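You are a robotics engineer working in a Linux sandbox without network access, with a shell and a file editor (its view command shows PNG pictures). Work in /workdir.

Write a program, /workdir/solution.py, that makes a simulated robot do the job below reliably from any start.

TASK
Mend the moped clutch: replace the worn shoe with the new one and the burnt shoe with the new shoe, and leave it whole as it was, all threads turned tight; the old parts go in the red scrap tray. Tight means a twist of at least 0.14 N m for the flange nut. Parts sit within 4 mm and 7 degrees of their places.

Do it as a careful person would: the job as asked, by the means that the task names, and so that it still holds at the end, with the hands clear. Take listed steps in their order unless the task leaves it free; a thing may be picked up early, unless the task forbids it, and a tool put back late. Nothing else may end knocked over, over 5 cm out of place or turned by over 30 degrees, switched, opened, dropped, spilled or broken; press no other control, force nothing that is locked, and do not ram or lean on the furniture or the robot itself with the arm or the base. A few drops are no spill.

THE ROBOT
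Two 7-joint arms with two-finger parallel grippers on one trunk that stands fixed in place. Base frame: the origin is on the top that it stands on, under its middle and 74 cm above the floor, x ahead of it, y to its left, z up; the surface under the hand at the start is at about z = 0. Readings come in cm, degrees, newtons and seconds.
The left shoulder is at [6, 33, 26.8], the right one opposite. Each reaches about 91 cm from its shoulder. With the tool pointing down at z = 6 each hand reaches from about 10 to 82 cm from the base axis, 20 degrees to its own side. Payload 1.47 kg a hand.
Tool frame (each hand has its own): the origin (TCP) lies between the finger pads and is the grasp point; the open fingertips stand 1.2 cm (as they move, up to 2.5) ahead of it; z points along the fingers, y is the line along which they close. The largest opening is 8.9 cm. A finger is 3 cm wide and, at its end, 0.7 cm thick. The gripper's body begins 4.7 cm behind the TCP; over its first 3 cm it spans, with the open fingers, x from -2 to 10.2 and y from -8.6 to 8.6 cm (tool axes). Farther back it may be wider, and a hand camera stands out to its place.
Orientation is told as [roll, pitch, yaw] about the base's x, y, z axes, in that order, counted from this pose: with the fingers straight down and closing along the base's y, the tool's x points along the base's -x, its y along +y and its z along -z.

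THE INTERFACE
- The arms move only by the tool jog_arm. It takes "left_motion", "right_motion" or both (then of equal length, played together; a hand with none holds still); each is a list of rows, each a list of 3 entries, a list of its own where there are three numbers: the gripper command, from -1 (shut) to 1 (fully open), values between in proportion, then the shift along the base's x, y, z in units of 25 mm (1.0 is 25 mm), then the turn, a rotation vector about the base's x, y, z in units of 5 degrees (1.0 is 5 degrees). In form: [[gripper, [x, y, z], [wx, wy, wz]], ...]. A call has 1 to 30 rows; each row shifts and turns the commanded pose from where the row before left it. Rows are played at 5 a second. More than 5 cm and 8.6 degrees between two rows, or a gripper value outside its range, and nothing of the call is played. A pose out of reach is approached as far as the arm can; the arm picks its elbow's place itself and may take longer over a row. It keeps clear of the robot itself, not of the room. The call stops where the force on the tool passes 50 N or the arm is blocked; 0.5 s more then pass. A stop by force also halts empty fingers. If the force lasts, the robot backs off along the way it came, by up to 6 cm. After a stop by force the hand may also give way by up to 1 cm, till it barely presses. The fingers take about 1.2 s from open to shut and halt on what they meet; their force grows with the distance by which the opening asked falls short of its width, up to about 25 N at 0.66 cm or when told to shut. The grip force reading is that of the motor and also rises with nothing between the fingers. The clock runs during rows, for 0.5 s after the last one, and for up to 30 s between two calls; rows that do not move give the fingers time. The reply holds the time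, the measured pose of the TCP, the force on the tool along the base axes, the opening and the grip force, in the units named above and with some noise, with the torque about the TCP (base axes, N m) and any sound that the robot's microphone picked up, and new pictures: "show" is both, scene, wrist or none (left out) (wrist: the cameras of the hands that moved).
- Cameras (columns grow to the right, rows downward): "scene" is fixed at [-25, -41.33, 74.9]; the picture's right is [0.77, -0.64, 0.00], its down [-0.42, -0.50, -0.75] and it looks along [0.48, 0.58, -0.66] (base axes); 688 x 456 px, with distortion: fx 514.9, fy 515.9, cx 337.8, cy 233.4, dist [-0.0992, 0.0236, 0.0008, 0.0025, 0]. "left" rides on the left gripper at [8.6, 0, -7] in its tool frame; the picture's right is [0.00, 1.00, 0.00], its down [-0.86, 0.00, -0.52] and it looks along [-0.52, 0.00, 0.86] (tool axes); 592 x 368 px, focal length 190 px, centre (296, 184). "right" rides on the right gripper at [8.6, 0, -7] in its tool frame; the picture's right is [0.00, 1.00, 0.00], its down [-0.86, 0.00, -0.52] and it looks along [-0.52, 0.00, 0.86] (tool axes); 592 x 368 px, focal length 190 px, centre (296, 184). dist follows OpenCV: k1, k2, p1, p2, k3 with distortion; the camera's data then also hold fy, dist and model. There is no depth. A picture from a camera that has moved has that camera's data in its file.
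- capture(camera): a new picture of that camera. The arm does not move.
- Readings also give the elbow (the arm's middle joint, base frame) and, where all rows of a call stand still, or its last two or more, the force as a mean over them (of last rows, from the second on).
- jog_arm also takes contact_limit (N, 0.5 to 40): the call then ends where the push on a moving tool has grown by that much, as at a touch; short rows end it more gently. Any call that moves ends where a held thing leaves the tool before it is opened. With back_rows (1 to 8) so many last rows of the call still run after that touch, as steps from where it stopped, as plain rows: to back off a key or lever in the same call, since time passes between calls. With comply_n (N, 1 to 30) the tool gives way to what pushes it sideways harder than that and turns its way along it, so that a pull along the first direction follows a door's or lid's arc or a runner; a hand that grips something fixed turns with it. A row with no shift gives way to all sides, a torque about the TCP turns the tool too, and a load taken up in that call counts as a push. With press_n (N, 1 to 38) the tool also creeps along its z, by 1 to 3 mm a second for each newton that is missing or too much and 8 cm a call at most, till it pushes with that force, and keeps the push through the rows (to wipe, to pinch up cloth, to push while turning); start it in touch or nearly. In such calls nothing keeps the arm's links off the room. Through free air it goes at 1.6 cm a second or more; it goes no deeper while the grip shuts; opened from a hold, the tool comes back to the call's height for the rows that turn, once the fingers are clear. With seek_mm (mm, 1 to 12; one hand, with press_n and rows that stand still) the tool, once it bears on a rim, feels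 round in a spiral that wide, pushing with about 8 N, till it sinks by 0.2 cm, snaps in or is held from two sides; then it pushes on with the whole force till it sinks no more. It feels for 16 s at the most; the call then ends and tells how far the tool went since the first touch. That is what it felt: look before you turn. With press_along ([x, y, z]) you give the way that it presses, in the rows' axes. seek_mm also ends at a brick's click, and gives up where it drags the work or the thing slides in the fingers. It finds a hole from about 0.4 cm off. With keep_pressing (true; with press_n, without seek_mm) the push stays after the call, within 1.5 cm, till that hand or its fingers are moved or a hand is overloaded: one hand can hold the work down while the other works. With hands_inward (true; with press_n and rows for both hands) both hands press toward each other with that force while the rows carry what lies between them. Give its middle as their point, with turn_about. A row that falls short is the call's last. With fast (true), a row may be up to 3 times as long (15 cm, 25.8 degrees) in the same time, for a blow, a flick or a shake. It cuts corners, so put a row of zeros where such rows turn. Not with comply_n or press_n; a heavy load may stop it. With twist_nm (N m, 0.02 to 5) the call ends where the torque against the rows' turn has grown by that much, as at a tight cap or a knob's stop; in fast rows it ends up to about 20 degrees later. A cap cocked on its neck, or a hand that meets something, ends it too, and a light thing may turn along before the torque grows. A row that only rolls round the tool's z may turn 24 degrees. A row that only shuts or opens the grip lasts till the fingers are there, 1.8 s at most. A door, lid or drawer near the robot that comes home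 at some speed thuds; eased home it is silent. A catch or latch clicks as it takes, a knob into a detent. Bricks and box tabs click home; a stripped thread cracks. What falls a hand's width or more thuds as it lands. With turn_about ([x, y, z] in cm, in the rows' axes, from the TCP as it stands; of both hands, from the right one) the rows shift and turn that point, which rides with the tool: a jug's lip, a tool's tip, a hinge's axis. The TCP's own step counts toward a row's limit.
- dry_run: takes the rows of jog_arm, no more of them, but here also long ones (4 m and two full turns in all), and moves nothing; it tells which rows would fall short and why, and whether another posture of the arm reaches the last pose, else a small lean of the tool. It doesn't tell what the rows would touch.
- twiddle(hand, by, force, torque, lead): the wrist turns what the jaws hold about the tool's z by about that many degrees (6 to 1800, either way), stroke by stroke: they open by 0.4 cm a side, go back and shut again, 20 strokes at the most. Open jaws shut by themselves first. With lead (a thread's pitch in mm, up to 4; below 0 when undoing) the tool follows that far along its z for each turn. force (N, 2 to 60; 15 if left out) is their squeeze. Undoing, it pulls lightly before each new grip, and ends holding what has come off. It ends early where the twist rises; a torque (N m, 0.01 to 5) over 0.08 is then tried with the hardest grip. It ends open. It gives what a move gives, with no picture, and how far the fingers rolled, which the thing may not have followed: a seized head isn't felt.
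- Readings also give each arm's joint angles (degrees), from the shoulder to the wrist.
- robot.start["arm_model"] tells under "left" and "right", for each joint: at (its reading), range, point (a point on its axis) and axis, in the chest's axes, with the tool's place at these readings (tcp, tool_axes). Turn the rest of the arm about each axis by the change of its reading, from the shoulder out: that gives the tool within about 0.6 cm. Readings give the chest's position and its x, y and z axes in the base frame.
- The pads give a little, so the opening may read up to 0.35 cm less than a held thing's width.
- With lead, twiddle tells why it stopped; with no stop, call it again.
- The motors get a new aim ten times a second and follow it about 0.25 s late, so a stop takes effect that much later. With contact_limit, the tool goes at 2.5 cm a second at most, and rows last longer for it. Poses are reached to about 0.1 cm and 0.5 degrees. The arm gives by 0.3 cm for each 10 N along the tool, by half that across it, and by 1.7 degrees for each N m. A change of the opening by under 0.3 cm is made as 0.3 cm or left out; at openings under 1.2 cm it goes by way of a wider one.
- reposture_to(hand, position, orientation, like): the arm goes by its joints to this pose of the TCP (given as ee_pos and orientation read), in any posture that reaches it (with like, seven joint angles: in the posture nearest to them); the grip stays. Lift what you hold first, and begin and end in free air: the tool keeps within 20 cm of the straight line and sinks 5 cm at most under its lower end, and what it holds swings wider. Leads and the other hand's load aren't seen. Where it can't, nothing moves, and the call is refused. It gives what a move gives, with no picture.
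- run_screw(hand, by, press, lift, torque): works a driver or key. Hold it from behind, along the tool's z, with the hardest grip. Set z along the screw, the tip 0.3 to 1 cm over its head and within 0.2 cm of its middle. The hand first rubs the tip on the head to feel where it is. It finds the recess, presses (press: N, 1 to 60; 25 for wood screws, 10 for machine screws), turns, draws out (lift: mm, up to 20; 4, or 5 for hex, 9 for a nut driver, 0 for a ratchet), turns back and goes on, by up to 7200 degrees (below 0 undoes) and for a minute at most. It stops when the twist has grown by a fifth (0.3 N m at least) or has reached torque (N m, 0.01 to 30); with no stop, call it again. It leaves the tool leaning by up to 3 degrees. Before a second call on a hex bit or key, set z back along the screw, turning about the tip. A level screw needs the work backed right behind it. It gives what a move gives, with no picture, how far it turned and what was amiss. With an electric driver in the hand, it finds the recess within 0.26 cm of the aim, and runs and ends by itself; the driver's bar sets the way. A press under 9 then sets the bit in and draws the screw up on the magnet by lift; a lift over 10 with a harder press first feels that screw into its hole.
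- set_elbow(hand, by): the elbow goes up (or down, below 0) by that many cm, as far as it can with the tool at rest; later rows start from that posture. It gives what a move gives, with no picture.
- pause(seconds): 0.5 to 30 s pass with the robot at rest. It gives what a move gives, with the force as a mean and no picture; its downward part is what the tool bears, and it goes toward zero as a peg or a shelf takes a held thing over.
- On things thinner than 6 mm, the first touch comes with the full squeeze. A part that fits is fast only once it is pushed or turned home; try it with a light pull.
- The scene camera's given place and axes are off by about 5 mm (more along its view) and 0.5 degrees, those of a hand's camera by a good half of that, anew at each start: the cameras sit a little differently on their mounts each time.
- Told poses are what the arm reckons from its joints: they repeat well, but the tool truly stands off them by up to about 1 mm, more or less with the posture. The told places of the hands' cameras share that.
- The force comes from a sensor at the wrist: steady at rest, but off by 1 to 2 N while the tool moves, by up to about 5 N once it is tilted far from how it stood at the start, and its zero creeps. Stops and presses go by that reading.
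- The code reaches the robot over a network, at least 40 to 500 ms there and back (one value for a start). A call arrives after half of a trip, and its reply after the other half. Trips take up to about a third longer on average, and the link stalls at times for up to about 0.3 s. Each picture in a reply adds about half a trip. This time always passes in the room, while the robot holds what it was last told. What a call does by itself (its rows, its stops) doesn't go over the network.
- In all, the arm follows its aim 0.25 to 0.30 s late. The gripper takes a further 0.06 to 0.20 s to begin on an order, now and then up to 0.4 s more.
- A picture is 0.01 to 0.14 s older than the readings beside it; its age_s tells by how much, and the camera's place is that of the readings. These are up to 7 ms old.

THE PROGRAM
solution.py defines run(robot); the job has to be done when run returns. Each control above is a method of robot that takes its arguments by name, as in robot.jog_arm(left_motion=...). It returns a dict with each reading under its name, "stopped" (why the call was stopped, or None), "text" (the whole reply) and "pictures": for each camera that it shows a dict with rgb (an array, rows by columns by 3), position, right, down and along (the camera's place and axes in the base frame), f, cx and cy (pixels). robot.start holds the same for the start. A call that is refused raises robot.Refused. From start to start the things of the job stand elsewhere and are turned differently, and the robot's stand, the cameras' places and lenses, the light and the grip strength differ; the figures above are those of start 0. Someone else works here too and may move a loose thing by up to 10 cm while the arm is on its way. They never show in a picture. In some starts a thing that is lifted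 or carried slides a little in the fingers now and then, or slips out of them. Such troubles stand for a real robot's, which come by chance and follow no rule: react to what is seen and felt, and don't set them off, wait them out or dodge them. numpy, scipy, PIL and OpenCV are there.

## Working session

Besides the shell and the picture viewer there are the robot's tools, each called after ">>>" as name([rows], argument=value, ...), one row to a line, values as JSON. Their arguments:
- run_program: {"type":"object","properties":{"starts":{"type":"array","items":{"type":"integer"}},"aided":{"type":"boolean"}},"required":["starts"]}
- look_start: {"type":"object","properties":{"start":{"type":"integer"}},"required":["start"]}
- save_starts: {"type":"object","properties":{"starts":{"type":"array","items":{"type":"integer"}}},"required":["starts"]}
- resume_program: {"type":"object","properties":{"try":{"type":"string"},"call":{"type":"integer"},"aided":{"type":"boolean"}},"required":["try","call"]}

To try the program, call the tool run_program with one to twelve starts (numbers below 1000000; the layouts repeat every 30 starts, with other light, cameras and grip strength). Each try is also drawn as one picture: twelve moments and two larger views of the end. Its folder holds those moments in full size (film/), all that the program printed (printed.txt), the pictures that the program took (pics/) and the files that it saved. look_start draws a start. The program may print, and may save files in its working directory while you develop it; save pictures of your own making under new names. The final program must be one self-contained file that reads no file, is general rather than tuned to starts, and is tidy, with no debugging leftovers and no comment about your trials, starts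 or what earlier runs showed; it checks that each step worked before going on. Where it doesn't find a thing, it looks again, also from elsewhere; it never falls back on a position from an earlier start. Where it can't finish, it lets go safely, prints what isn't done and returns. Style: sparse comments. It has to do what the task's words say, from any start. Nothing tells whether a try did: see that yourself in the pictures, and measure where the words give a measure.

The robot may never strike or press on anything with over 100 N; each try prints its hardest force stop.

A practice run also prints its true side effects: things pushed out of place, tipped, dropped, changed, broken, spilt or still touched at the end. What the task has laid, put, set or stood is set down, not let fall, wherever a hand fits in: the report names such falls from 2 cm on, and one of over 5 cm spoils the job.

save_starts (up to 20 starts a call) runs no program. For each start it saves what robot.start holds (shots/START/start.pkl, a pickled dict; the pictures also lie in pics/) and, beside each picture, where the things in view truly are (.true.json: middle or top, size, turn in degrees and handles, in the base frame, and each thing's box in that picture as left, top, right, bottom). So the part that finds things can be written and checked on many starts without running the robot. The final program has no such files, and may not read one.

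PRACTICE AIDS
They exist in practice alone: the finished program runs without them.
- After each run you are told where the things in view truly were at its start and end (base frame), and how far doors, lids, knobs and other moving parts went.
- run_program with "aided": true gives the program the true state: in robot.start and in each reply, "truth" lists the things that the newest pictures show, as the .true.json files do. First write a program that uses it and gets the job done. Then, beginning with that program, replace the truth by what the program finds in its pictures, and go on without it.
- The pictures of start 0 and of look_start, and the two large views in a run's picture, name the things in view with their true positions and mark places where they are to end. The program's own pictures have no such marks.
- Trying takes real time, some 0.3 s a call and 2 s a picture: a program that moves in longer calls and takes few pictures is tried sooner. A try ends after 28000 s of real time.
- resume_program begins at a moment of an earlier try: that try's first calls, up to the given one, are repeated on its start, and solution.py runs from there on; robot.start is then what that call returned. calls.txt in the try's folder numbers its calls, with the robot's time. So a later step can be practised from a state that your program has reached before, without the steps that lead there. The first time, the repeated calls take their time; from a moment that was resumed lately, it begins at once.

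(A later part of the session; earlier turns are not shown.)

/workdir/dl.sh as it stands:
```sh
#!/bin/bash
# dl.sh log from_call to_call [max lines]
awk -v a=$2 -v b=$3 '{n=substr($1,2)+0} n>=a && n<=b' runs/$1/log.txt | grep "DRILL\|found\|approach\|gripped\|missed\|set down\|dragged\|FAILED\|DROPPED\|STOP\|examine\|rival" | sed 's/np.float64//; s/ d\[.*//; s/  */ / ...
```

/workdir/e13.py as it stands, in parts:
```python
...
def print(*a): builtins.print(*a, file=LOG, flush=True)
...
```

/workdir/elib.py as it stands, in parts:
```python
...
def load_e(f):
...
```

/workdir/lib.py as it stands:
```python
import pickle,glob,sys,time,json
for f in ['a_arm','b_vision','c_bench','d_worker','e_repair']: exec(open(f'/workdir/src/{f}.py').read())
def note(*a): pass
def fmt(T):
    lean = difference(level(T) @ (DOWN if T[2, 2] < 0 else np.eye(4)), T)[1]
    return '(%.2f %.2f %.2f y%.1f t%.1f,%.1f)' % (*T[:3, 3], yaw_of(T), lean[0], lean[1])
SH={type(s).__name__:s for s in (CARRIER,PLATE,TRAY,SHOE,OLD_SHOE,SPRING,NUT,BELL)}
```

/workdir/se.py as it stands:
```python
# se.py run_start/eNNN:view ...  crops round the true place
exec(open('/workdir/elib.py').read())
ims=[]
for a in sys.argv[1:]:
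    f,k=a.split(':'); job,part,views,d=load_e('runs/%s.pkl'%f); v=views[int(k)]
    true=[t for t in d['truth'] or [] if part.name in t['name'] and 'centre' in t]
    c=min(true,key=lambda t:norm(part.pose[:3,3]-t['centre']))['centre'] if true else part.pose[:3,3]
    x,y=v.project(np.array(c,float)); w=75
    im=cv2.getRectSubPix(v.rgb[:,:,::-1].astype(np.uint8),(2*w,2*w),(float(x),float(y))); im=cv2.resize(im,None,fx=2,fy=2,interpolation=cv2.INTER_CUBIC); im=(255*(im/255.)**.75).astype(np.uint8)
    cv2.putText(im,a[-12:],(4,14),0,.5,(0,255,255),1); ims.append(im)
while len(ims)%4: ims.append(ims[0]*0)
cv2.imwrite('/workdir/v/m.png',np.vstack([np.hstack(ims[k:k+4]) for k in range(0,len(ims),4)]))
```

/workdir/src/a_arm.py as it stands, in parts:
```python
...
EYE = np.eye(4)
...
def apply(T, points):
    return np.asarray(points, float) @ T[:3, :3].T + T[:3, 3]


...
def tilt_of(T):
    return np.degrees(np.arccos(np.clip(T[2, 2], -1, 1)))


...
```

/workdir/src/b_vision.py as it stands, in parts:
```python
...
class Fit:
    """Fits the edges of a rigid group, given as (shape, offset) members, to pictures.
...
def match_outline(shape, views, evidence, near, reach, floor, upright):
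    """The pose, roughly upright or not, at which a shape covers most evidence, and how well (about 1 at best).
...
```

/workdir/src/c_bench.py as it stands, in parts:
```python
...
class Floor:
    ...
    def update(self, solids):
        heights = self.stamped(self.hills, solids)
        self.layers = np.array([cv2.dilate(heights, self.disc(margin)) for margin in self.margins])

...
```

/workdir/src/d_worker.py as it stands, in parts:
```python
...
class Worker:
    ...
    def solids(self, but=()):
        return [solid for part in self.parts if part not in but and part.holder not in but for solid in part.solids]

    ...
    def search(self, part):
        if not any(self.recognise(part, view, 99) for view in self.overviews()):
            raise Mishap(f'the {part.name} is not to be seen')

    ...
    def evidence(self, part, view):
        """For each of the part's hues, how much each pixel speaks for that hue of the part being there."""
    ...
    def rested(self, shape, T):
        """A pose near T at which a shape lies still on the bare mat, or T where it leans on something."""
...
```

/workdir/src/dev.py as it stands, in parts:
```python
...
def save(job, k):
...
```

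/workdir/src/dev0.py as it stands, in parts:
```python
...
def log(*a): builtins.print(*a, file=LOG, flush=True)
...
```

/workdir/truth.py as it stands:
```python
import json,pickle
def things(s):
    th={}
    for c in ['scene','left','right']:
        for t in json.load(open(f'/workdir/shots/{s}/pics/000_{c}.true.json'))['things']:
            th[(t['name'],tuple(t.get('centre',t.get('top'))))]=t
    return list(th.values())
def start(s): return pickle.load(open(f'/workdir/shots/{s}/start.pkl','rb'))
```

```bash
cd /workdir && ls runs | tail -12; grep -h "RESULT" runs/032_start*/log.txt | cut -c1-150 | head -50; echo; awk '{n=substr($1,2)+0} n>=520 && n<=585' runs/032_start22/log.txt | cut -c1-220 | head -50
```

```text
030_start17
030_start18
030_start19
030_start22
030_start23
031_start22
032_start0
032_start14
032_start22
032_start25
032_start28
032_start29
[218 513] RESULT spring (0, 0.0) ok ([28.0, 2.0, 0.5], -176.0, 0) 129
[264 594] RESULT new shoe (0, 0.0) ok ([31.5, -27.3, 1.4], -121.0, 0) 54
[352 726] RESULT new shoe (15, 1.3) ok ([31.6, -27.2, 1.4], -120.0, 0) 109
[416 838] RESULT spring (0, 0.0) ok ([28.0, 0.1, 0.5], -5.0, 0) 87
[466 919] RESULT new shoe (0, 0.0) ok ([29.2, -29.6, 1.4], -134.0, 0) 58
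[511 994] RESULT spring (0, 0.0) ok ([28.0, 0.0, 0.5], -164.0, 0) 51
[574 1101] RESULT new shoe (0, 0.0) ok ([31.9, -26.6, 1.4], -101.0, 0) 48
[634 1202] RESULT nut (0, 0.0) ok ([21.9, 16.0, 0.7], -33.0, 0) 74
[678 1276] RESULT bell (0, 0.0) ok ([38.0, 33.9, 2.5], -71.0, 0) 52
[737 1367] RESULT nut (0, 0.0) ok ([23.9, 14.0, 0.7], 50.0, 0) 64
[800 1460] RESULT bell FellShort('the left arm could not change its posture (it found no way there; nothing moved)')
[1701 2794] RESULT new shoe Mishap('the new shoe could not be picked up')
[285 639] RESULT new shoe (159, 3.6) ok ([35.9, 18.2, 1.4], 11.0, 0) 247
[333 712] RESULT spring (0, 0.0) ok ([18.0, -2.1, 0.5], -76.0, 0) 53
[414 846] RESULT bell (10, 1.4) ok ([44.0, 0.1, 2.5], -136.0, 0) 114
[550 1051] RESULT nut (0, 0.0) ok ([12.0, -9.9, 0.7], -36.0, 0) 102
[591 1117] RESULT bell (0, 0.0) ok ([43.9, 2.1, 2.5], -38.0, 0) 44
[1229 2164] RESULT spring Mishap('the spring does not come to lie upright')
[222 516] RESULT new shoe (6, 0.6) ok ([23.3, 18.0, 1.4], 29.0, 0) 127
[262 577] RESULT spring (0, 0.0) ok ([26.0, 5.8, 0.5], -108.0, 0) 42
[500 850] RESULT spring (180, 1.0) ok ([26.0, 4.0, 0.5], 56.0, 0) 251
[575 957] RESULT nut Mishap('the arm was stopped (stopped in row 2 (left hand): the arm was blocked (forearm on something outside); the commanded pose
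[243 559] RESULT new shoe (0, 0.0) ok ([17.4, 11.9, 1.4], 23.0, 0) 55
[293 649] RESULT new shoe (0, 0.0) ok ([20.1, 12.5, 1.4], 85.0, 0) 66
[352 750] RESULT spring (0, 0.0) ok ([26.0, 5.9, 0.5], -179.0, 0) 82
[842 1538] RESULT bell (166, 5.1) ok ([4.1, -10.7, 2.5], -33.0, 180) 767
[884 1619] RESULT new shoe (0, 0.0) ok ([18.8, 11.5, 1.4], 43.0, 0) 54
[1030 1827] RESULT bell FellShort('the left arm could not change its posture (it found no way there; nothing moved)')
[165 480] RESULT spring (0, 0.0) ok ([24.0, 15.9, 0.5], -170.0, 0) 55
[210 564] RESULT bell (0, 0.0) ok ([48.3, 7.6, 2.5], -81.0, 0) 58
[250 647] RESULT new shoe (0, 0.0) ok ([42.1, 3.9, 1.4], -87.0, 0) 56
[294 729] RESULT spring (0, 0.0) ok ([30.0, 15.9, 0.5], -158.0, 0) 58
[334 808] RESULT new shoe (0, 0.0) ok ([42.2, 4.0, 1.4], -82.0, 0) 56
[382 900] RESULT spring (0, 0.0) ok ([22.0, 15.9, 0.5], 16.0, 0) 66
[487 1096] RESULT bell (8, 0.8) ok ([36.1, 19.9, 2.5], -168.0, 0) 169
[542 1208] RESULT nut (0, 0.0) ok ([16.0, 8.0, 0.7], 146.0, 0) 84
[777 1620] RESULT nut (1, 0.6) ok ([16.0, 5.8, 0.7], -168.0, 0) 389
[857 1783] RESULT bell (10, 0.9) ok ([36.0, 20.1, 2.5], 91.0, 0) 136
[917 1908] RESULT spring (0, 0.0) ok ([21.9, 15.9, 0.5], -155.0, 0) 98
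[959 1990] RESULT spring (0, 0.0) ok ([20.0, 13.9, 0.5], 34.0, 0) 52
[1018 2113] RESULT spring (0, 0.0) ok ([22.0, 15.9, 0.5], -166.0, 0) 96
[1108 2296] RESULT bell (39, 4.4) ok ([36.0, 19.9, 2.5], -91.0, 0) 159
[200 468] RESULT nut (0, 0.0) ok ([16.0, 7.9, 0.7], 93.0, 0) 87
[828 1340] RESULT bell Mishap('the bell could not be picked up')

[521 881]    path 12 
[522 884]    at (17.82 1.57 19.00 y65.4 t-0.2,0.1) [ 71. -24.  -2. 147.  -1.  57. -45.]
[524 884]    path 11 
[525 887]    at (17.86 1.49 18.99 y-19.6 t0.0,0.1) [  87.  -24.  -16.  146.   -8.   58. -124.]
[526 887]    found nut 0.68 [24.48  4.64  0.97] yaw 81 tilt 102 TRUE ([24.5, 4.6, 1.0], 173.0, 102)
[527 887]    path 5 
[528 894]    at (21.59 4.93 13.02 y-6.9 t0.0,0.0) [  80.  -22.  -20.  155.  -10.   46. -118.]
[530 894]    path 9 
[531 896]    at (23.02 1.99 13.00 y58.2 t0.3,0.1) [ 70. -14.  -9. 149.  -3.  45. -58.]
[533 896]    path 9 
[534 899]    at (26.22 2.05 13.00 y123.7 t0.1,-0.1) [ 64. -11.  -7. 146.  -2.  45.   2.]
[536 899]    path 9 
[537 902]    at (27.60 4.99 12.97 y-171.5 t-0.1,-0.0) [ 54. -14.  -2. 149.  -0.  45.  61.]
[539 902]    path 9 
[540 904]    at (25.50 7.45 12.98 y-106.8 t0.1,0.1) [ 45. -21.   8. 155.   4.  46. 123.]
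[541 904]    found nut 0.7 [24.46  4.62  1.01] yaw 160 tilt 95 TRUE ([24.5, 4.6, 1.0], 173.0, 102)
[542 904]    path 35 
[544 919]    at (23.81 6.05 7.95 y-4.1 t-15.0,1.3) [  94.  -24.  -51.  167.  -21.   20. -121.]
[544 919] approach nut 96.52 2 2.0 (23.80 5.21 3.05 y-3.8 t-14.9,1.0)
[547 926] gripped nut 2.2 0.11 [-0.7  0.   0.2]
[549 928]    short:  17: the arm would meet the other arm; short by 4.2 cm and 12.0 degree
[550 928]    path 4 6 7 8 9
[551 930]    at (23.84 5.26 8.61 y-7.2 t0.0,0.0) [ 100.  -16.  -45.  156.  -19.   38. -116.]
[552 931]    reposture [  79.  -16.  -23.  156.  -10.   38. -123.] [  78.  -13.  -22.  156.   -8.   36. -124.] None
[553 932]    reposture [  57.  -13.    0.  156.    0.   36. -130.] [  57.  -12.   -0.  156.    0.   36. -130.] None
[554 932]    short:  16: the arm would meet the other arm; short by 2.1 cm and 7.0 degrees
[555 932]    short:  16: the arm would meet the robot's body; short by 0.0 cm and 6.0 degr
[556 932]    short:  20: the arm would meet the other arm; short by 0.8 cm and 6.0 degrees
[557 932]    short:  17: the arm would meet the robot's body; short by 0.1 cm and 13.0 deg
[558 932]    short:  17: the arm would meet the other arm; short by 3.7 cm and 12.0 degree
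[559 932]    path 17 8 7 7 7 7 7 7 7 8 7 7 7 7 6 6 6 6
[560 939]    at (24.76 13.49 6.16 y56.3 t-53.9,36.1) [  31.   14.  -25.  152.   60.   78. -168.]
[562 942] set down nut 0.98 (24.06 12.24 1.50 y-67.3 t24.5,-17.5) (24.77 13.45 3.68 y56.3 t-53.6,35.9)
[566 946]    short:  4: joint 2, 4 at its end (1 is at the shoulder); short by 0.1 cm and 
[567 946]    path 34 
[568 951]    lag 34.62 (25.76 14.63 20.22 y101.7 t-49.6,-10.2) [  54. -116.  -83.  181.  -63.   69.  -22.]
[569 953]    STOP stopped in row 7 (left hand): the arm was blocked (forearm on somethin [25.37, 14.41, 23.74] 8.87
[569 953] MISHAP Mishap('the arm was stopped (stopped in row 7 (left hand): the arm was blocked (forearm on something outside); the commanded pose is now the measured one)')
[571 954]    path 8 
[572 955]    STOP stopped in row 2 (left hand): the arm was blocked (forearm on somethin [25.32, 14.35, 23.71] 6.03
[572 955] MISHAP Mishap('the arm was stopped (stopped in row 2 (left hand): the arm was blocked (forearm on something outside); the commanded pose is now the measured one)')
[574 956]    path 8 
[575 957]    STOP stopped in row 2 (left hand): the arm was blocked (forearm on somethin [25.28, 14.34, 23.68] 3.19
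[575 957] MISHAP Mishap('the arm was stopped (stopped in row 2 (left hand): the arm was blocked (forearm on something outside); the commanded pose is now the measured one)')
[575 957] FAILED Mishap('the arm was stopped (stopped in row 2 (left hand): the arm was blocked (forearm on something outside); the commanded pose is now the measured one)') [('persist', 1597), ('fetch', 1248), ('pick', 
[575 957] RESULT nut Mishap('the arm was stopped (stopped in row 2 (left hand): the arm was blocked (forearm on something outside); the commanded pose is now the measured one)')
[578 959]    path 8 
[579 960]    STOP stopped in row 2 (left hand): the arm was blocked (forearm on somethin [25.23, 14.32, 23.66] 5.19
[579 960] GIVEN UP Mishap('the arm was stopped (stopped in row 2 (left hand): the arm was blocked (forearm on something outside); the commanded pose is now the measured one)')
[579 960] END
```

```bash
cd /workdir && awk '{n=substr($1,2)+0} n>=765 && n<=806' runs/032_start0/log.txt | cut -c1-200 | head -40; echo; awk '{n=substr($1,2)+0} n>=985 && n<=1034' runs/032_start25/log.txt | cut -c1-200 | head -48
```

```text
[766 1410]    path 9 
[767 1413]    at (29.80 -5.96 14.04 y60.0 t-0.1,0.1) [ 71.   4. -13. 128.   1.  48. -62.]
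[769 1413]    path 9 
[770 1416]    at (33.01 -5.72 14.10 y124.8 t-0.1,-0.1) [ 70.   7. -15. 124.   2.  49.  -2.]
[772 1416]    path 14 
[773 1419]    at (34.30 -2.77 14.08 y-170.0 t-0.1,0.1) [ 66.   4. -15. 128.   2.  48.  60.]
[775 1419]    path 14 
[776 1423]    at (32.11 -0.40 14.03 y-105.1 t0.1,0.2) [ 62.  -2. -10. 134.  -0.  48. 127.]
[777 1423]    found bell 0.97 [31.68 -3.21  2.5 ] yaw -66 tilt 180 TRUE None
[778 1423]    path 28 
[779 1436]    at (26.49 0.57 9.05 y84.3 t-44.7,4.4) [ 138.  -42. -102.  140. -177.  -11.  106.]
[779 1436] approach bell 52.07 669 0.5 (26.36 -1.68 4.88 y84.2 t-44.8,4.5)
[782 1444] gripped bell 0.72 -0.05 [ 0.6 -0.1  1.1]
[788 1449] MISHAP FellShort('the left arm could not change its posture (it found no way there; nothing moved)')
[790 1450]    path 9 27 25 22 20 21 23 25 27 28
[791 1453]    at (26.45 -1.76 27.95 y62.0 t0.2,-0.0) [ 108.   28.  -70.   91. -153.  -80.   97.]
[792 1454]    reposture [  96.   28.  -52.   91. -115.  -80.   58.] [ 107.   28.  -70.   91. -153.  -80.   97.] None
[793 1455]    reposture [  91.   28.  -47.   91. -102.  -80.   45.] [ 108.   29.  -72.   91. -152.  -80.   96.] None
[794 1455]    reposture [ 84.  29. -36.  91. -76. -80.  19.] [ 108.   29.  -72.   91. -152.  -80.   96.] None
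[797 1458]    reposture [ 100.   29.  -54.   91. -114.  -81.   72.] [ 143.   53. -117.  115. -135.  -94.  124.] None
[798 1459]    reposture [120.  53. -78. 115. -90. -94.  82.] [ 143.   52. -117.  114. -135.  -95.  124.] None
[799 1460]    reposture [109.  52. -59. 114. -67. -95.  62.] [ 150.   42. -113.  113. -142.  -88.  133.] None
[800 1460] MISHAP FellShort('the left arm could not change its posture (it found no way there; nothing moved)')
[800 1460] FAILED FellShort('the left arm could not change its posture (it found no way there; nothing moved)') [('persist', 1597), ('put_aside', 1440), ('park', 1304), ('carry', 1282), ('travel', 989
[800 1460] RESULT bell FellShort('the left arm could not change its posture (it found no way there; nothing moved)')
[804 1464]    reposture [ 134.   42.  -91.  113. -114.  -88.  107.] [ 147.   46. -115.  113. -139.  -90.  130.] None
[805 1465]    reposture [ 129.   46.  -86.  113. -104.  -90.   97.] [ 146.   49. -116.  114. -137.  -92.  127.] None
[806 1466]    reposture [122.  49. -77. 114. -92. -92.  85.] [ 145.   50. -116.  114. -136.  -93.  126.] None

[985 1766]    short:  11: the arm would meet the other arm; short by 0.3 cm and 7.0 degrees
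[986 1766]    short:  12: the arm would meet the other arm; short by 0.3 cm and 8.0 degrees
[987 1766]    path 14 
[988 1771]    at (18.14 -15.70 12.99 y42.3 t0.1,-0.0) [ 55.  14.  22. 118.  -7.  50. -57.]
[990 1771]    path 9 
[991 1774]    at (21.24 -16.49 13.00 y107.4 t-0.1,-0.0) [ 60.  16.  14. 114.  -5.  50.   4.]
[993 1774]    path 9 
[994 1777]    at (23.28 -13.98 13.02 y172.0 t-0.1,0.0) [ 64.  13.   6. 118.  -2.  49.  63.]
[996 1777]    path 9 
[997 1780]    at (22.00 -11.08 12.99 y-123.0 t-0.1,-0.1) [ 68.   7.   2. 126.  -0.  47. 127.]
[998 1780]    found bell 0.79 [ 20.4 -13.3   2.5] yaw -63 tilt 180 TRUE None
[999 1780]    short:  13: the arm would meet the other arm; short by 1.0 cm and 8.0 degrees
[1000 1780]    short:  13: the arm would meet the other arm; short by 0.8 cm and 3.0 degrees
[1001 1780]    path 29 
[1002 1794]    at (17.54 -7.60 8.98 y56.9 t-37.9,24.5) [  -9.   45.   64.  126. -166.  -22.   87.]
[1002 1794] approach bell 51.99 883 0.5 (16.36 -9.52 4.88 y57.1 t-37.8,24.4)
[1005 1802] gripped bell 0.76 -0.03 [-0.5 -0.5  0.8]
[1007 1804]    path 10 8 8 9 9 9 9 10 10 11 12
[1008 1807]    at (16.31 -9.59 12.27 y35.0 t-0.0,-0.1) [  82.   29.   -8.   96. -175.  -56.  107.]
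[1009 1808]    reposture [  81.   29.   -7.   96. -140.  -56.   72.] [  93.   31.  -24.   96. -166.  -57.   99.] None
[1010 1810]    reposture [  89.   31.  -18.   96. -124.  -57.   57.] [ 110.   37.  -50.   98. -148.  -60.   84.] None
[1011 1811]    reposture [ 99.  37. -33.  98. -98. -60.  33.] [ 110.   38.  -51.   98. -147.  -61.   83.] None
[1012 1812]    reposture [ 93.  38. -26.  98. -73. -61.   7.] [ 110.   38.  -51.   98. -147.  -61.   83.] None
[1015 1816]    reposture [ 100.   34.  -46.   80. -113.  -84.   66.] [  94.   46.  -75.   68. -136.  -95.  150.] None
[1016 1817]    reposture [ 82.  46. -50.  68. -90. -95. 100.] [  94.   46.  -75.   68. -136.  -95.  150.] None
[1017 1818]    reposture [ 77.  46. -38.  68. -68. -95.  75.] [  93.   46.  -75.   68. -135.  -95.  150.] None
[1018 1818] MISHAP FellShort('the left arm could not change its posture (it found no way there; nothing moved)')
[1020 1819]    path 1 30
[1021 1821]    at (29.62 -6.91 29.97 y120.5 t-0.1,-0.5) [  94.   46.  -75.   68. -136.  -95.  150.]
[1022 1822]    reposture [  86.   46.  -57.   68. -102.  -95.  113.] [  94.   46.  -75.   68. -136.  -95.  150.] None
[1023 1822]    reposture [ 82.  46. -50.  68. -90. -95. 100.] [  94.   46.  -75.   68. -136.  -95.  150.] None
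[1024 1823]    reposture [ 76.  46. -38.  68. -68. -95.  75.] [  94.   46.  -75.   68. -136.  -95.  150.] None
[1027 1825]    reposture [  85.   46.  -56.   68. -102.  -95.  113.] [  94.   46.  -75.   68. -136.  -95.  150.] None
[1028 1826]    reposture [ 82.  46. -50.  68. -90. -95. 100.] [  94.   46.  -75.   68. -136.  -95.  150.] None
[1029 1827]    reposture [ 76.  46. -38.  68. -68. -95.  75.] [  94.   46.  -75.   68. -136.  -95.  150.] None
[1030 1827] MISHAP FellShort('the left arm could not change its posture (it found no way there; nothing moved)')
[1030 1827] FAILED FellShort('the left arm could not change its posture (it found no way there; nothing moved)') [('persist', 1597), ('drop', 1732), ('park', 1304), ('carry', 1282), ('travel', 989), (
[1030 1827] RESULT bell FellShort('the left arm could not change its posture (it found no way there; nothing moved)')
[1033 1830]    path 1 
[1034 1831]    at (29.51 -6.90 29.98 y120.5 t0.1,0.1) [  94.   46.  -75.   68. -136.  -95.  150.]
```

```bash
cd /workdir && ./dl.sh 032_start29 200 830 45; echo; ./dl.sh 032_start14 591 1229 60
```

```text
[202 471] approach bell 3.29 12 3.1 (10.05 -13.96 6.05 y120.2 t0.0,0.0)
[206 479] gripped bell 3.12 0.0 [-0.7 -0.1 0.2]
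[210 486] ===== DRILL bell (6.02 1.75 11.17 y8.2 t-0.3,-0.3)
[225 503] found bell 0.8 [36.23 2.42 2.91] yaw 79 tilt 158 TRUE ([36.8, 2.4, 4.5], -69.0, 23)
[244 525] found bell 0.78 [36.22 2.43 2.9 ] yaw 132 tilt 158 TRUE ([36.8, 2.4, 4.5], -69.0, 23)
[246 535] approach bell 53.13 745 0.5 (36.92 -3.17 4.98 y-171.4 t8.8,-27.0)
[253 543] missed bell 1.8 2.41
[268 560] found bell 0.79 [35.86 1.52 2.91] yaw 108 tilt 158 TRUE ([36.4, 1.5, 4.5], -67.0, 23)
[283 577] found bell 0.77 [35.87 1.52 2.88] yaw 77 tilt 157 TRUE ([36.4, 1.5, 4.5], -67.0, 23)
[285 587] approach bell 52.67 799 0.5 (37.55 6.77 5.49 y167.8 t-0.8,0.2)
[287 590] missed bell 2.16 3.17
[302 607] found bell 0.8 [35.88 1.53 2.77] yaw 84 tilt 160 TRUE ([36.4, 1.5, 4.5], -67.0, 23)
[317 624] found bell 0.77 [35.88 1.52 2.93] yaw 59 tilt 157 TRUE ([36.4, 1.5, 4.5], -67.0, 23)
[319 634] approach bell 51.77 769 0.5 (36.39 6.77 5.99 y-179.8 t4.0,0.0)
[321 637] missed bell 2.24 3.05
[336 654] found bell 0.79 [35.83 1.62 2.81] yaw 86 tilt 160 TRUE ([36.4, 1.5, 4.5], -67.0, 23)
[351 671] found bell 0.77 [35.89 1.55 2.91] yaw 55 tilt 158 TRUE ([36.4, 1.5, 4.5], -67.0, 23)
[353 682] approach bell 52.53 820 0.5 (36.02 -4.05 5.50 y176.3 t0.8,-28.1)
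[358 688] missed bell 2.4 1.77
[373 706] found bell 0.82 [35.6 0.53 2.92] yaw 63 tilt 158 TRUE ([36.1, 0.3, 4.5], -60.0, 23)
[388 723] found bell 0.8 [35.6 0.53 2.92] yaw 65 tilt 158 TRUE ([36.1, 0.3, 4.5], -60.0, 23)
[390 734] approach bell 51.12 836 0.5 (38.02 5.42 5.55 y155.5 t-6.3,-13.6)
[397 741] missed bell 2.2 3.1
[412 758] found bell 0.81 [35.77 0.82 2.95] yaw 59 tilt 158 TRUE ([36.3, 0.7, 4.5], -61.0, 23)
[427 776] found bell 0.79 [35.74 0.82 2.93] yaw 108 tilt 158 TRUE ([36.3, 0.7, 4.5], -61.0, 23)
[429 787] approach bell 50.8 857 0.5 (34.27 -4.49 5.33 y165.8 t-5.6,-27.5)
[436 794] missed bell 2.24 2.89
[451 812] found bell 0.83 [35.45 0.13 2.93] yaw 105 tilt 158 TRUE ([36.0, -0.1, 4.5], -62.0, 23)
[466 829] found bell 0.8 [35.47 0.13 2.9 ] yaw 87 tilt 158 TRUE ([36.0, -0.1, 4.5], -62.0, 23)
[468 840] approach bell 53.62 845 0.5 (38.72 4.71 5.16 y146.3 t-11.6,-10.3)
[475 847] missed bell 2.29 3.17
[490 865] found bell 0.82 [35.62 0.49 2.94] yaw 105 tilt 158 TRUE ([36.1, 0.3, 4.5], -62.0, 23)
[505 883] found bell 0.79 [35.63 0.49 2.93] yaw 107 tilt 158 TRUE ([36.1, 0.3, 4.5], -62.0, 23)
[507 894] approach bell 50.87 848 0.5 (34.09 -4.81 5.31 y165.1 t-5.8,-27.4)
[513 901] missed bell 1.32 2.29
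[528 919] found bell 0.85 [35.55 -0.32 2.92] yaw 54 tilt 158 TRUE ([36.0, -0.6, 4.5], -69.0, 23)
[543 936] found bell 0.83 [35.56 -0.36 2.91] yaw 52 tilt 158 TRUE ([36.0, -0.6, 4.5], -69.0, 23)
[546 948] approach bell 52.01 881 0.5 (32.84 -4.86 5.99 y143.3 t-3.4,2.5)
[548 951] missed bell 2.16 2.75
[563 968] found bell 0.84 [35.54 -0.35 2.97] yaw 51 tilt 158 TRUE ([36.0, -0.6, 4.5], -69.0, 23)
[578 986] found bell 0.83 [35.52 -0.33 2.92] yaw 53 tilt 158 TRUE ([36.0, -0.6, 4.5], -69.0, 23)
[580 997] approach bell 53.54 874 0.5 (38.89 4.17 5.19 y144.8 t-11.7,-10.1)
[587 1003] missed bell 2.2 3.27
[602 1021] found bell 0.83 [ 3.549e+01 -3.000e-02 2.900e+00] yaw 98 tilt 158 TRUE ([36.0, -0.2, 4.5], -70.0, 23)
[617 1038] found bell 0.81 [ 3.553e+01 -3.000e-02 2.920e+00] yaw 99 tilt 158 TRUE ([36.0, -0.2, 4.5], -70.0, 23)

[593 1120] approach spring 3.29 2 1.04 (17.57 -0.22 2.72 y104.2 t0.0,0.0)
[597 1128] gripped spring 1.06 -0.03 [0.4 0.2 0.4]
[601 1134] ===== DRILL spring (-0.33 6.37 7.18 y-1.8 t-0.0,-0.1)
[616 1152] found spring 0.65 [28.2 9.33 1.47] yaw 179 tilt 4 TRUE ([28.2, 9.5, 1.6], 0.0, 11)
[635 1174] found spring 0.52 [28.2 9.39 1.54] yaw -180 tilt 10 TRUE ([28.2, 9.5, 1.6], 0.0, 11)
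[641 1190] approach spring 91.0 10 0 (27.80 10.04 4.90 y120.0 t-13.0,-7.5)
[644 1198] dragged spring [0.91 3.38 0. ] (27.80 10.04 4.90 y120.0 t-13.0,-7.5) (28.78 13.45 3.25 y119.8 t-13.0,-7.5) None
[658 1217] found spring 0.66 [28.22 9.39 1.49] yaw 180 tilt 12 TRUE ([28.2, 9.5, 1.6], -1.0, 11)
[673 1236] found spring 0.56 [28.21 9.38 1.52] yaw 179 tilt 7 TRUE ([28.2, 9.5, 1.6], -1.0, 11)
[675 1248] approach spring 91.0 10 0 (27.81 10.00 4.88 y120.0 t-13.0,-7.5)
[678 1256] dragged spring [0.91 3.38 0. ] (27.81 10.00 4.88 y120.0 t-13.0,-7.5) (28.82 13.32 3.20 y120.0 t-13.0,-7.6) None
[692 1274] found spring 0.64 [28.23 9.39 1.53] yaw 179 tilt 13 TRUE ([28.2, 9.5, 1.6], -1.0, 11)
[707 1293] found spring 0.54 [28.22 9.38 1.54] yaw 179 tilt 10 TRUE ([28.2, 9.5, 1.6], -1.0, 11)
[709 1305] approach spring 91.0 10 0 (27.82 10.02 4.90 y120.0 t-13.0,-7.5)
[712 1313] dragged spring [0.91 3.38 0. ] (27.82 10.02 4.90 y120.0 t-13.0,-7.5) (28.77 13.46 3.33 y120.1 t-13.1,-7.6) None
[726 1332] found spring 0.62 [28.24 9.4 1.53] yaw 179 tilt 13 TRUE ([28.2, 9.5, 1.6], -2.0, 11)
[741 1350] found spring 0.56 [28.24 9.42 1.55] yaw 179 tilt 11 TRUE ([28.2, 9.5, 1.6], -2.0, 11)
[743 1362] approach spring 91.0 10 0 (27.84 10.02 4.92 y120.0 t-13.0,-7.5)
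[746 1370] dragged spring [0.91 3.38 0. ] (27.84 10.02 4.92 y120.0 t-13.0,-7.5) (28.84 13.37 3.29 y120.3 t-13.0,-7.6) None
[760 1389] found spring 0.63 [28.25 9.38 1.49] yaw 179 tilt 11 TRUE ([28.2, 9.5, 1.6], -2.0, 11)
[775 1407] found spring 0.54 [28.24 9.38 1.51] yaw 179 tilt 7 TRUE ([28.2, 9.5, 1.6], -2.0, 11)
[777 1419] approach spring 91.0 10 0 (27.84 9.99 4.87 y120.0 t-13.0,-7.5)
[780 1427] dragged spring [0.91 3.38 0. ] (27.84 9.99 4.87 y120.0 t-13.0,-7.5) (28.77 13.31 3.34 y119.8 t-13.0,-7.5) None
[794 1445] found spring 0.58 [28.24 9.35 1.53] yaw 177 tilt 5 TRUE ([28.2, 9.5, 1.6], -2.0, 11)
[809 1464] found spring 0.55 [28.25 9.4 1.49] yaw 178 tilt 7 TRUE ([28.2, 9.5, 1.6], -2.0, 11)
[811 1476] approach spring 91.0 10 0 (27.85 10.01 4.85 y120.0 t-13.0,-7.5)
[814 1484] dragged spring [0.91 3.38 0. ] (27.85 10.01 4.85 y120.0 t-13.0,-7.5) (28.75 13.40 3.36 y119.7 t-13.1,-7.6) None
[828 1502] found spring 0.75 [28.28 9.47 1.54] yaw 179 tilt 21 TRUE ([28.3, 9.6, 1.6], -2.0, 21)
[843 1521] found spring 0.56 [28.28 9.46 1.55] yaw 178 tilt 19 TRUE ([28.3, 9.6, 1.6], -2.0, 21)
[845 1533] approach spring 91.0 10 0 (27.84 10.05 4.93 y120.0 t-13.0,-7.5)
[848 1541] dragged spring [0.91 3.38 0. ] (27.84 10.05 4.93 y120.0 t-13.0,-7.5) (28.76 13.41 3.32 y120.1 t-13.1,-7.7) None
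[862 1560] found spring 0.73 [28.27 9.48 1.54] yaw 178 tilt 20 TRUE ([28.2, 9.6, 1.6], -3.0, 20)
[877 1578] found spring 0.56 [28.27 9.46 1.52] yaw 178 tilt 15 TRUE ([28.2, 9.6, 1.6], -3.0, 20)
[879 1591] approach spring 82.15 8 0 (27.40 10.91 4.99 y120.0 t-26.0,-15.0)
[882 1600] dragged spring [0.91 3.38 0. ] (27.40 10.91 4.99 y120.0 t-26.0,-15.0) (28.30 14.24 3.46 y119.8 t-26.1,-15.0) None
[903 1628] found spring 0.71 [28.27 9.44 1.53] yaw 178 tilt 15 TRUE ([28.2, 9.6, 1.6], -3.0, 21)
[918 1647] found spring 0.58 [28.25 9.47 1.51] yaw 178 tilt 19 TRUE ([28.2, 9.6, 1.6], -3.0, 21)
[921 1660] approach spring 91.0 10 0 (27.81 10.07 4.89 y120.0 t-13.0,-7.5)
[924 1668] dragged spring [0.91 3.38 0. ] (27.81 10.07 4.89 y120.0 t-13.0,-7.5) (28.72 13.43 3.42 y120.0 t-13.1,-7.5) None
[938 1687] found spring 1.05 [28.59 12.52 0.52] yaw -11 tilt 90 TRUE ([28.6, 12.6, 0.5], -10.0, 93)
[953 1705] found spring 1.06 [28.6 12.55 0.52] yaw -11 tilt 90 TRUE ([28.6, 12.6, 0.5], -10.0, 93)
[955 1716] approach spring 47.36 24 1.04 (26.43 12.91 2.62 y170.1 t0.0,-0.0)
[958 1723] gripped spring 1.06 -0.03 [0.2 0.7 0.2]
[963 1736] set down spring 0.37 (42.08 31.87 1.86 y-0.5 t-23.9,-8.5) (44.15 30.32 3.52 y20.2 t65.7,6.2)
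[979 1762] found spring 1.04 [41.45 35.17 0.52] yaw 37 tilt 135 TRUE ([41.4, 35.2, 0.5], -143.0, 93)
[994 1782] found spring 1.06 [41.39 35.18 0.52] yaw 32 tilt 90 TRUE ([41.4, 35.2, 0.5], -143.0, 93)
[996 1793] approach spring 37.1 18 1.04 (40.20 34.27 2.62 y-143.5 t0.0,0.0)
[999 1800] gripped spring 1.06 -0.06 [0.5 0.2 0.1]
[1011 1818] set down spring 0.4 (30.01 31.76 2.02 y-44.1 t-23.3,10.7) (29.91 29.70 3.55 y-23.8 t51.4,-40.8)
[1027 1845] found spring 1.14 [30.25 33.04 0.52] yaw 145 tilt 135 TRUE ([30.2, 33.2, 0.5], -34.0, 135)
[1042 1865] found spring 1.11 [30.25 33.07 0.52] yaw 145 tilt 135 TRUE ([30.2, 33.2, 0.5], -34.0, 135)
[1044 1877] approach spring 43.42 30 1.04 (31.49 32.24 2.60 y145.4 t-0.0,0.0)
[1047 1884] gripped spring 1.16 0.03 [0.4 0.3 0.3]
[1052 1898] set down spring 0.37 (17.92 3.65 2.23 y-41.9 t-63.0,30.6) (18.65 1.84 3.52 y175.7 t62.1,-21.5)
[1077 1924] found spring 1.16 [19.49 4.56 0.52] yaw -17 tilt 135 TRUE ([19.5, 4.7, 0.5], -17.0, 135)
[1092 1943] found spring 1.13 [19.48 4.56 0.52] yaw 163 tilt 135 TRUE ([19.5, 4.7, 0.5], -17.0, 135)
[1094 1954] approach spring 47.8 20 1.04 (19.61 4.53 2.71 y162.9 t-4.4,-14.3)
[1097 1961] gripped spring 1.06 0.11 [0.4 0.3 0. ]
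[1109 1977] set down spring 0.35 (18.15 4.33 2.56 y-166.9 t66.5,-13.7) (18.29 6.04 3.50 y-46.8 t-55.7,35.0)
[1124 1997] found spring 1.08 [17.81 4.24 0.52] yaw 168 tilt 90 TRUE ([17.8, 4.3, 0.5], 163.0, 93)
```

```bash
cd /workdir && cat elib.py; ls runs/032_start14/e6*.pkl runs/032_start29/e2*.pkl; python se.py 032_start14/e635:0 032_start14/e635:1 032_start14/e635:2 032_start14/e635:3 032_start29/e244:0 032_start29/e244:1 032_start29/e244:2 032_start29/e244:3; grep -n "^64[2-4]" runs/032_start14/calls.txt | cut -c1-250
```

```text
exec(open('/workdir/lib.py').read())
from truth import start
def load_e(f):
    d=pickle.load(open(f,'rb')); s=int(f.split('start')[1].split('/')[0])
    class R: pass
    R.start=start(27); job=Repair(R)
    for name,sh,P in d['parts']: job.add(name,SH[sh],P)
    job.plate,job.tray=job.parts[:2]
    if not any(p.shape is CARRIER for p in job.parts): job.add('carrier',CARRIER,EYE,job.plate)
    job.floor=Floor.__new__(Floor); job.floor.hills=d['hills'].astype(np.float32); job.floor.update(job.solids())
    views=[]
    for rgb,cam,foc,cen,fing in d['views']:
        v=View.__new__(View); v.rgb=rgb.astype(np.float32); v.light=255*(v.rgb/255)**1.6; v.camera,v.focal,v.centre,v.fingers=cam,foc,cen,fing
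        v.size=np.array(rgb.shape[1::-1]); v.colours=v.classify(); views.append(v)
    return job,job.parts[d['k']],views,d
runs/032_start14/e616.pkl
runs/032_start14/e635.pkl
runs/032_start14/e658.pkl
runs/032_start14/e673.pkl
runs/032_start14/e692.pkl
runs/032_start29/e225.pkl
runs/032_start29/e244.pkl
runs/032_start29/e268.pkl
runs/032_start29/e283.pkl
642:642 1192.4 s jog_arm
643:643 1195.3 s jog_arm
644:644 1198.3 s jog_arm
```

View /workdir/v/m.png

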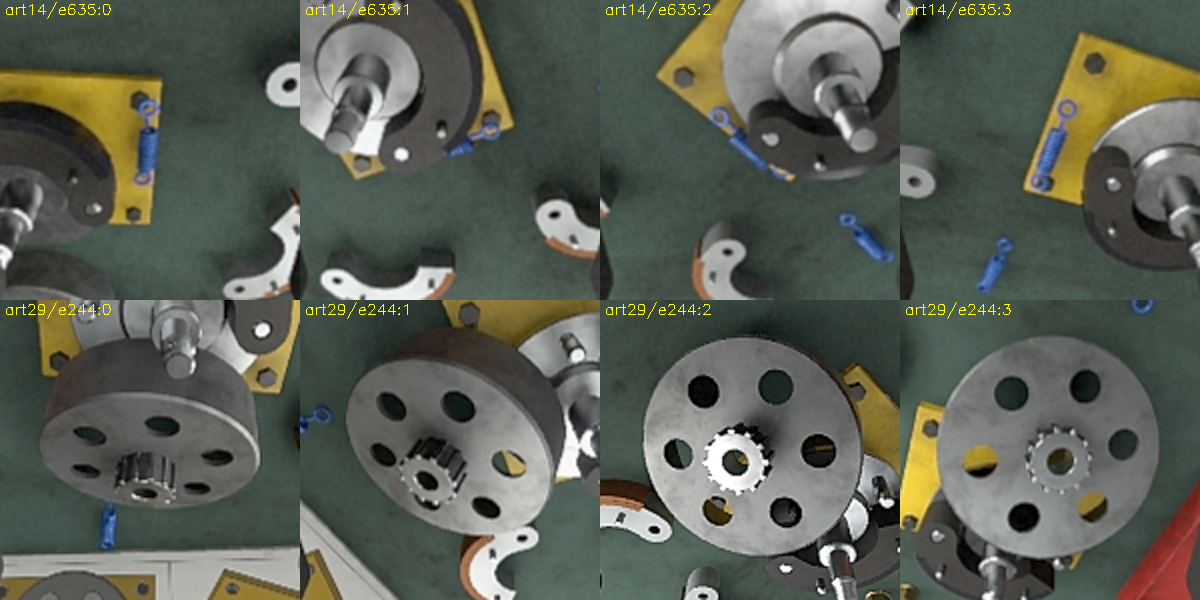

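```bash
cd /workdir && cat lib.py | head -30; cat > t10.py <<'E'
exec(open('/workdir/elib.py').read())
import multiprocessing as mp
def one(f):
    job,part,views,d=load_e('runs/'+f+'.pkl'); shape=part.shape; out=[f]
    job.floor.update(job.solids(but=[part])); ev=[job.evidence(part,v) for v in views]
    for up in (True,False):
        guess,score=match_outline(shape,views,ev,part.pose,d['reach'],job.floor,up); r=[]
        for T in (job.rested(shape,guess@a) for a in shape.lookalikes):
            hiding=job.solids(but=[part])+[apply(T,s) for s in shape.solids]
            fit=Fit([(shape,EYE)],views,T,(.3,.3,.3,5,5,5),hiding,(4,3,2,1.5)); r.append('%.2f/%d t%.0f'%(fit.share,fit.count,tilt_of(fit.pose)))
        out.append('  %s %.2f %s t%.0f | %s'%(up,score,apply(guess,shape.middle).round(1),tilt_of(guess),' '.join(r)))
    return '\n'.join(out)
with mp.Pool(6) as p: print('\n'.join(p.map(one,sys.argv[1:])))
E
ls runs/032_start25/e*.pkl | tr '\n' ' ' | sed 's/runs.032_start25.//g'; ./dl.sh 032_start25 352 842 70 | grep -v approach | cut -c1-120; python t10.py 032_start29/e225 032_start29/e244 032_start29/e283 032_start0/e777
```

```text
import pickle,glob,sys,time,json
for f in ['a_arm','b_vision','c_bench','d_worker','e_repair']: exec(open(f'/workdir/src/{f}.py').read())
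def note(*a): pass
def fmt(T):
    lean = difference(level(T) @ (DOWN if T[2, 2] < 0 else np.eye(4)), T)[1]
    return '(%.2f %.2f %.2f y%.1f t%.1f,%.1f)' % (*T[:3, 3], yaw_of(T), lean[0], lean[1])
SH={type(s).__name__:s for s in (CARRIER,PLATE,TRAY,SHOE,OLD_SHOE,SPRING,NUT,BELL)}
e079.pkl e182.pkl e201.pkl e226.pkl e268.pkl e318.pkl e337.pkl e378.pkl e393.pkl e419.pkl e438.pkl e447.pkl e467.pkl e479.pkl e504.pkl e517.pkl e541.pkl e554.pkl e578.pkl e591.pkl e615.pkl e628.pkl e652.pkl e665.pkl e689.pkl e702.pkl e727.pkl e740.pkl e764.pkl e777.pkl e801.pkl e868.pkl e900.pkl e938.pkl e979.pkl e998.pkl [359 762] gripped bell 3.12 -0.05 [ 0.1 -0.6 1.2]
[363 767] ===== DRILL bell (-3.23 5.44 11.10 y0.2 t0.0,0.4)
[378 787] found bell 0.83 [22.19 8.09 2.76] yaw 69 tilt 166 TRUE ([22.1, 8.0, 2.8], 157.0, 167)
[393 806] found bell 0.92 [22.2 8.14 2.71] yaw 115 tilt 166 TRUE ([22.1, 8.0, 2.8], 157.0, 167)
[399 828] gripped bell 0.68 0.05 [ 0.8 -0.9 0.5]
[404 839] set down bell 0.04 (14.53 -9.99 5.47 y125.7 t-76.6,-1.3) (10.33 -12.10 8.26 y113.7 t49.7,42.6)
[419 861] found bell 0.65 [10.82 2.84 2.5 ] yaw -89 tilt 0 TRUE ([11.3, 1.7, 2.5], 90.0, 180)
[438 892] found bell 0.89 [11.41 1.78 2.5 ] yaw 130 tilt 180 TRUE ([11.3, 1.7, 2.5], 90.0, 180)
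[447 910] found bell 0.82 [11.31 1.68 4.05] yaw -120 tilt 3 TRUE ([11.3, 1.7, 2.5], 90.0, 180)
[452 925] missed bell 0.0 0.02
[467 943] found bell 0.88 [11.4 1.79 2.5 ] yaw 96 tilt 180 TRUE ([11.3, 1.7, 2.5], 90.0, 180)
[479 963] found bell 0.83 [11.29 1.66 4.04] yaw -120 tilt 2 TRUE ([11.3, 1.7, 2.5], 90.0, 180)
[489 983] missed bell 0.0 -0.06
[504 1001] found bell 0.88 [11.4 1.78 2.5 ] yaw 95 tilt 180 TRUE ([11.3, 1.7, 2.5], 90.0, 180)
[517 1022] found bell 0.83 [11.33 1.68 4. ] yaw -120 tilt 3 TRUE ([11.3, 1.7, 2.5], 90.0, 180)
[526 1042] missed bell 0.0 -0.04
[541 1059] found bell 0.88 [11.41 1.8 2.5 ] yaw 97 tilt 180 TRUE ([11.3, 1.7, 2.5], 90.0, 180)
[554 1080] found bell 0.83 [11.3 1.68 4.01] yaw -119 tilt 4 TRUE ([11.3, 1.7, 2.5], 90.0, 180)
[563 1099] missed bell 0.0 -0.04
[578 1117] found bell 0.88 [11.4 1.8 2.5] yaw 107 tilt 180 TRUE ([11.3, 1.7, 2.5], 90.0, 180)
[591 1137] found bell 0.82 [11.34 1.65 4.06] yaw -114 tilt 3 TRUE ([11.3, 1.7, 2.5], 90.0, 180)
[600 1157] missed bell 0.0 -0.04
[615 1175] found bell 0.88 [11.41 1.78 2.5 ] yaw 106 tilt 180 TRUE ([11.3, 1.7, 2.5], 90.0, 180)
[628 1196] found bell 0.83 [11.32 1.68 3.95] yaw -119 tilt 2 TRUE ([11.3, 1.7, 2.5], 90.0, 180)
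[637 1216] missed bell 0.0 -0.06
[652 1233] found bell 0.89 [11.41 1.8 2.5 ] yaw 115 tilt 180 TRUE ([11.3, 1.7, 2.5], 90.0, 180)
[665 1254] found bell 0.82 [11.28 1.68 3.97] yaw -121 tilt 2 TRUE ([11.3, 1.7, 2.5], 90.0, 180)
[674 1273] missed bell 0.0 -0.06
[689 1290] found bell 0.88 [11.4 1.79 2.5 ] yaw 128 tilt 180 TRUE ([11.3, 1.7, 2.5], 90.0, 180)
[702 1311] found bell 0.83 [11.31 1.67 3.97] yaw -120 tilt 3 TRUE ([11.3, 1.7, 2.5], 90.0, 180)
[708 1327] missed bell 0.0 -0.08
[727 1348] found bell 0.88 [11.39 1.8 2.5 ] yaw 116 tilt 180 TRUE ([11.3, 1.7, 2.5], 90.0, 180)
[740 1368] found bell 0.83 [11.31 1.69 4.02] yaw -120 tilt 3 TRUE ([11.3, 1.7, 2.5], 90.0, 180)
[749 1387] missed bell 0.0 -0.03
[764 1405] found bell 0.88 [11.39 1.79 2.5 ] yaw 101 tilt 180 TRUE ([11.3, 1.7, 2.5], 90.0, 180)
[777 1426] found bell 0.83 [11.28 1.69 4.01] yaw -120 tilt 3 TRUE ([11.3, 1.7, 2.5], 90.0, 180)
[786 1445] missed bell 0.0 -0.04
[801 1463] found bell 0.89 [11.4 1.79 2.5 ] yaw 89 tilt 180 TRUE ([11.3, 1.7, 2.5], 90.0, 180)
[822 1503] gripped bell 0.8 -0.0 [ 1.2 -0.7 1. ]
[828 1519] set down bell 0.03 (16.05 -10.20 5.33 y-1.0 t-1.0,-70.0) (16.16 -15.63 6.23 y-0.9 t1.0,64.9)
[833 1530] STOP stopped in row 23 (left hand): the arm was blocked (arm near the other [17.48, -15.94, 18.94] 8.85
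032_start29/e225
  True 0.87 [36.7  2.3  3.8] t22 | 0.00/0 t22 0.00/0 t22 0.00/0 t22
  False 0.80 [36.6  2.3  3.6] t157 | 0.78/498 t158 0.79/508 t158 0.77/491 t158
032_start29/e244
  True 0.82 [36.4  2.4  3.7] t21 | 0.00/0 t21 0.00/0 t21 0.00/0 t21
  False 0.78 [36.3  2.4  3.4] t159 | 0.77/612 t158 0.76/610 t158 0.74/595 t158
032_start29/e283
  True 0.80 [36.2  1.5  3.8] t22 | 0.00/0 t22 0.00/0 t22 0.00/0 t22
  False 0.77 [36.   1.4  3.6] t157 | 0.76/608 t157 0.79/629 t157 0.76/606 t157
032_start0/e777
  True 1.00 [31.7 -3.1  3.2] t6 | 0.00/0 t6 0.00/0 t6 0.00/0 t6
  False 0.99 [31.8 -3.2  3.3] t175 | 0.67/539 t178 0.68/545 t178 0.68/544 t178
```

```bash
cd /workdir && cp -r src old/src_v4 && cat > k2.py <<'E'
exec(open('/workdir/lib.py').read())
from truth import start
import re
s=start(27); m=s['arm_model']['left']
for k in ('at','range','point','axis'): print(k,np.round(m[k],2).tolist())
print(m['tcp'])
rows=[]
for f in glob.glob('runs/03[0-2]_start*/log.txt'):
    for l in open(f):
        g=re.search(r'at \((\S+) (\S+) (\S+) y(\S+) t(\S+),(\S+)\) \[(.*)\]',l)
        if g: rows.append([float(x) for x in g.groups()[:6]]+[float(x) for x in g.group(7).split()])
R=np.array(rows); np.save('/tmp/at.npy',R); print(R.shape)
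k=(abs(R[:,8])<6)&(abs(R[:,10])<6)&(abs(R[:,4:6]).max(1)<1); r=np.hypot(R[:,0]-6,R[:,1]-33)
for z0,z1 in ((4,7),(7,10),(12,14.5),(18,20)):
    print(z0,[(r0,round(np.median(R[q,11]-1.85*(R[q,2]-(z0+z1)/2)))) for r0 in range(20,70,6) for q in [k&(R[:,2]>z0)&(R[:,2]<z1)&(abs(r-r0)<3)] if q.any()])
print((R[:,11]<5).sum(), R[R[:,11]<5].round().astype(int)[:25])
E
python k2.py
```

```text
at [39.55, -14.61, -14.15, 120.94, -3.69, 73.3, -153.09]
range [[-175.0, 175.0], [-116.0, 118.0], [-175.0, 175.0], [-3.0, 181.0], [-175.0, 175.0], [-95.0, 178.0], [-175.0, 175.0]]
point [[6.0, 33.0, 0.0], [6.0, 33.0, 0.0], [0.3, 37.71, 28.36], [4.92, 35.56, 29.64], [36.38, 20.16, 27.19], [36.38, 20.16, 27.19], [43.15, 16.72, 17.48]]
axis [[0.0, 0.0, -1.0], [0.64, 0.77, 0.0], [0.19, -0.16, -0.97], [0.43, 0.9, -0.06], [-0.85, 0.43, 0.29], [0.45, 0.89, 0.0], [0.0, -0.0, 1.0]]
[43.15, 16.73, 2.5]
(2370, 13)
4 [(20, 35), (26, 32), (32, 29), (38, 31), (44, 35), (50, 38), (68, 57)]
7 [(20, 45), (26, 42), (32, 36), (38, 36), (44, 38), (50, 42)]
12 [(20, 58), (26, 51), (32, 47), (38, 46), (44, 46), (50, 49)]
18 [(20, 68), (26, 62), (32, 58), (38, 56), (44, 56), (50, 58), (62, 70)]
19 [[  31    9    7   86  -69  -30  102  -86 -125  143 -174  -13   11]
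 [  31    9   22   42    0    0   89    9  -51  112 -172  -63   77]
 [  31    9   22   42    0    0  -71  -52   76  117 -130  -83   32]
 [  16    8   19   58    0    0  168  -51  -67  136  132  -76 -175]
 [  18    7    6   73  -62   19  120  -71 -124  150 -176  -16   58]
 [  19    9   19   18    0    0   26   -7   32  130 -175  -56   74]
 [  38   19   10  -87   65    4   67   64  -31   85  165  -86  -40]
 [  28   14   19  106    0    0  -20   -4   57  126 -175  -56  140]
 [  42    7   19  -86    0    0   53   28  -26   89 -167  -66  -61]
 [  42    7   19 -171    0    0   51   28  -23   89 -168  -66 -145]
 [  42    7   19   99    0    0   82   54  -84   94 -125  -83   92]
 [  42    7   19   99    0    0   82   53  -83   94 -126  -82   92]
 [  36   19    6  124  -38  -25  102  -30 -118  177  -40  -29  -41]
 [  26    1    9   84  -45    4  138  -42 -102  140 -177  -11  106]
 [  26   -2   28   62    0    0  108   28  -70   91 -153  -80   97]
 [  18   -8    9   57  -38   24   -9   45   64  126 -166  -22   87]
 [  16  -10   12   35    0    0   82   29   -8   96 -175  -56  107]
 [  30   -7   30  120    0    0   94   46  -75   68 -136  -95  150]
 [  30   -7   30  120    0    0   94   46  -75   68 -136  -95  150]]
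```

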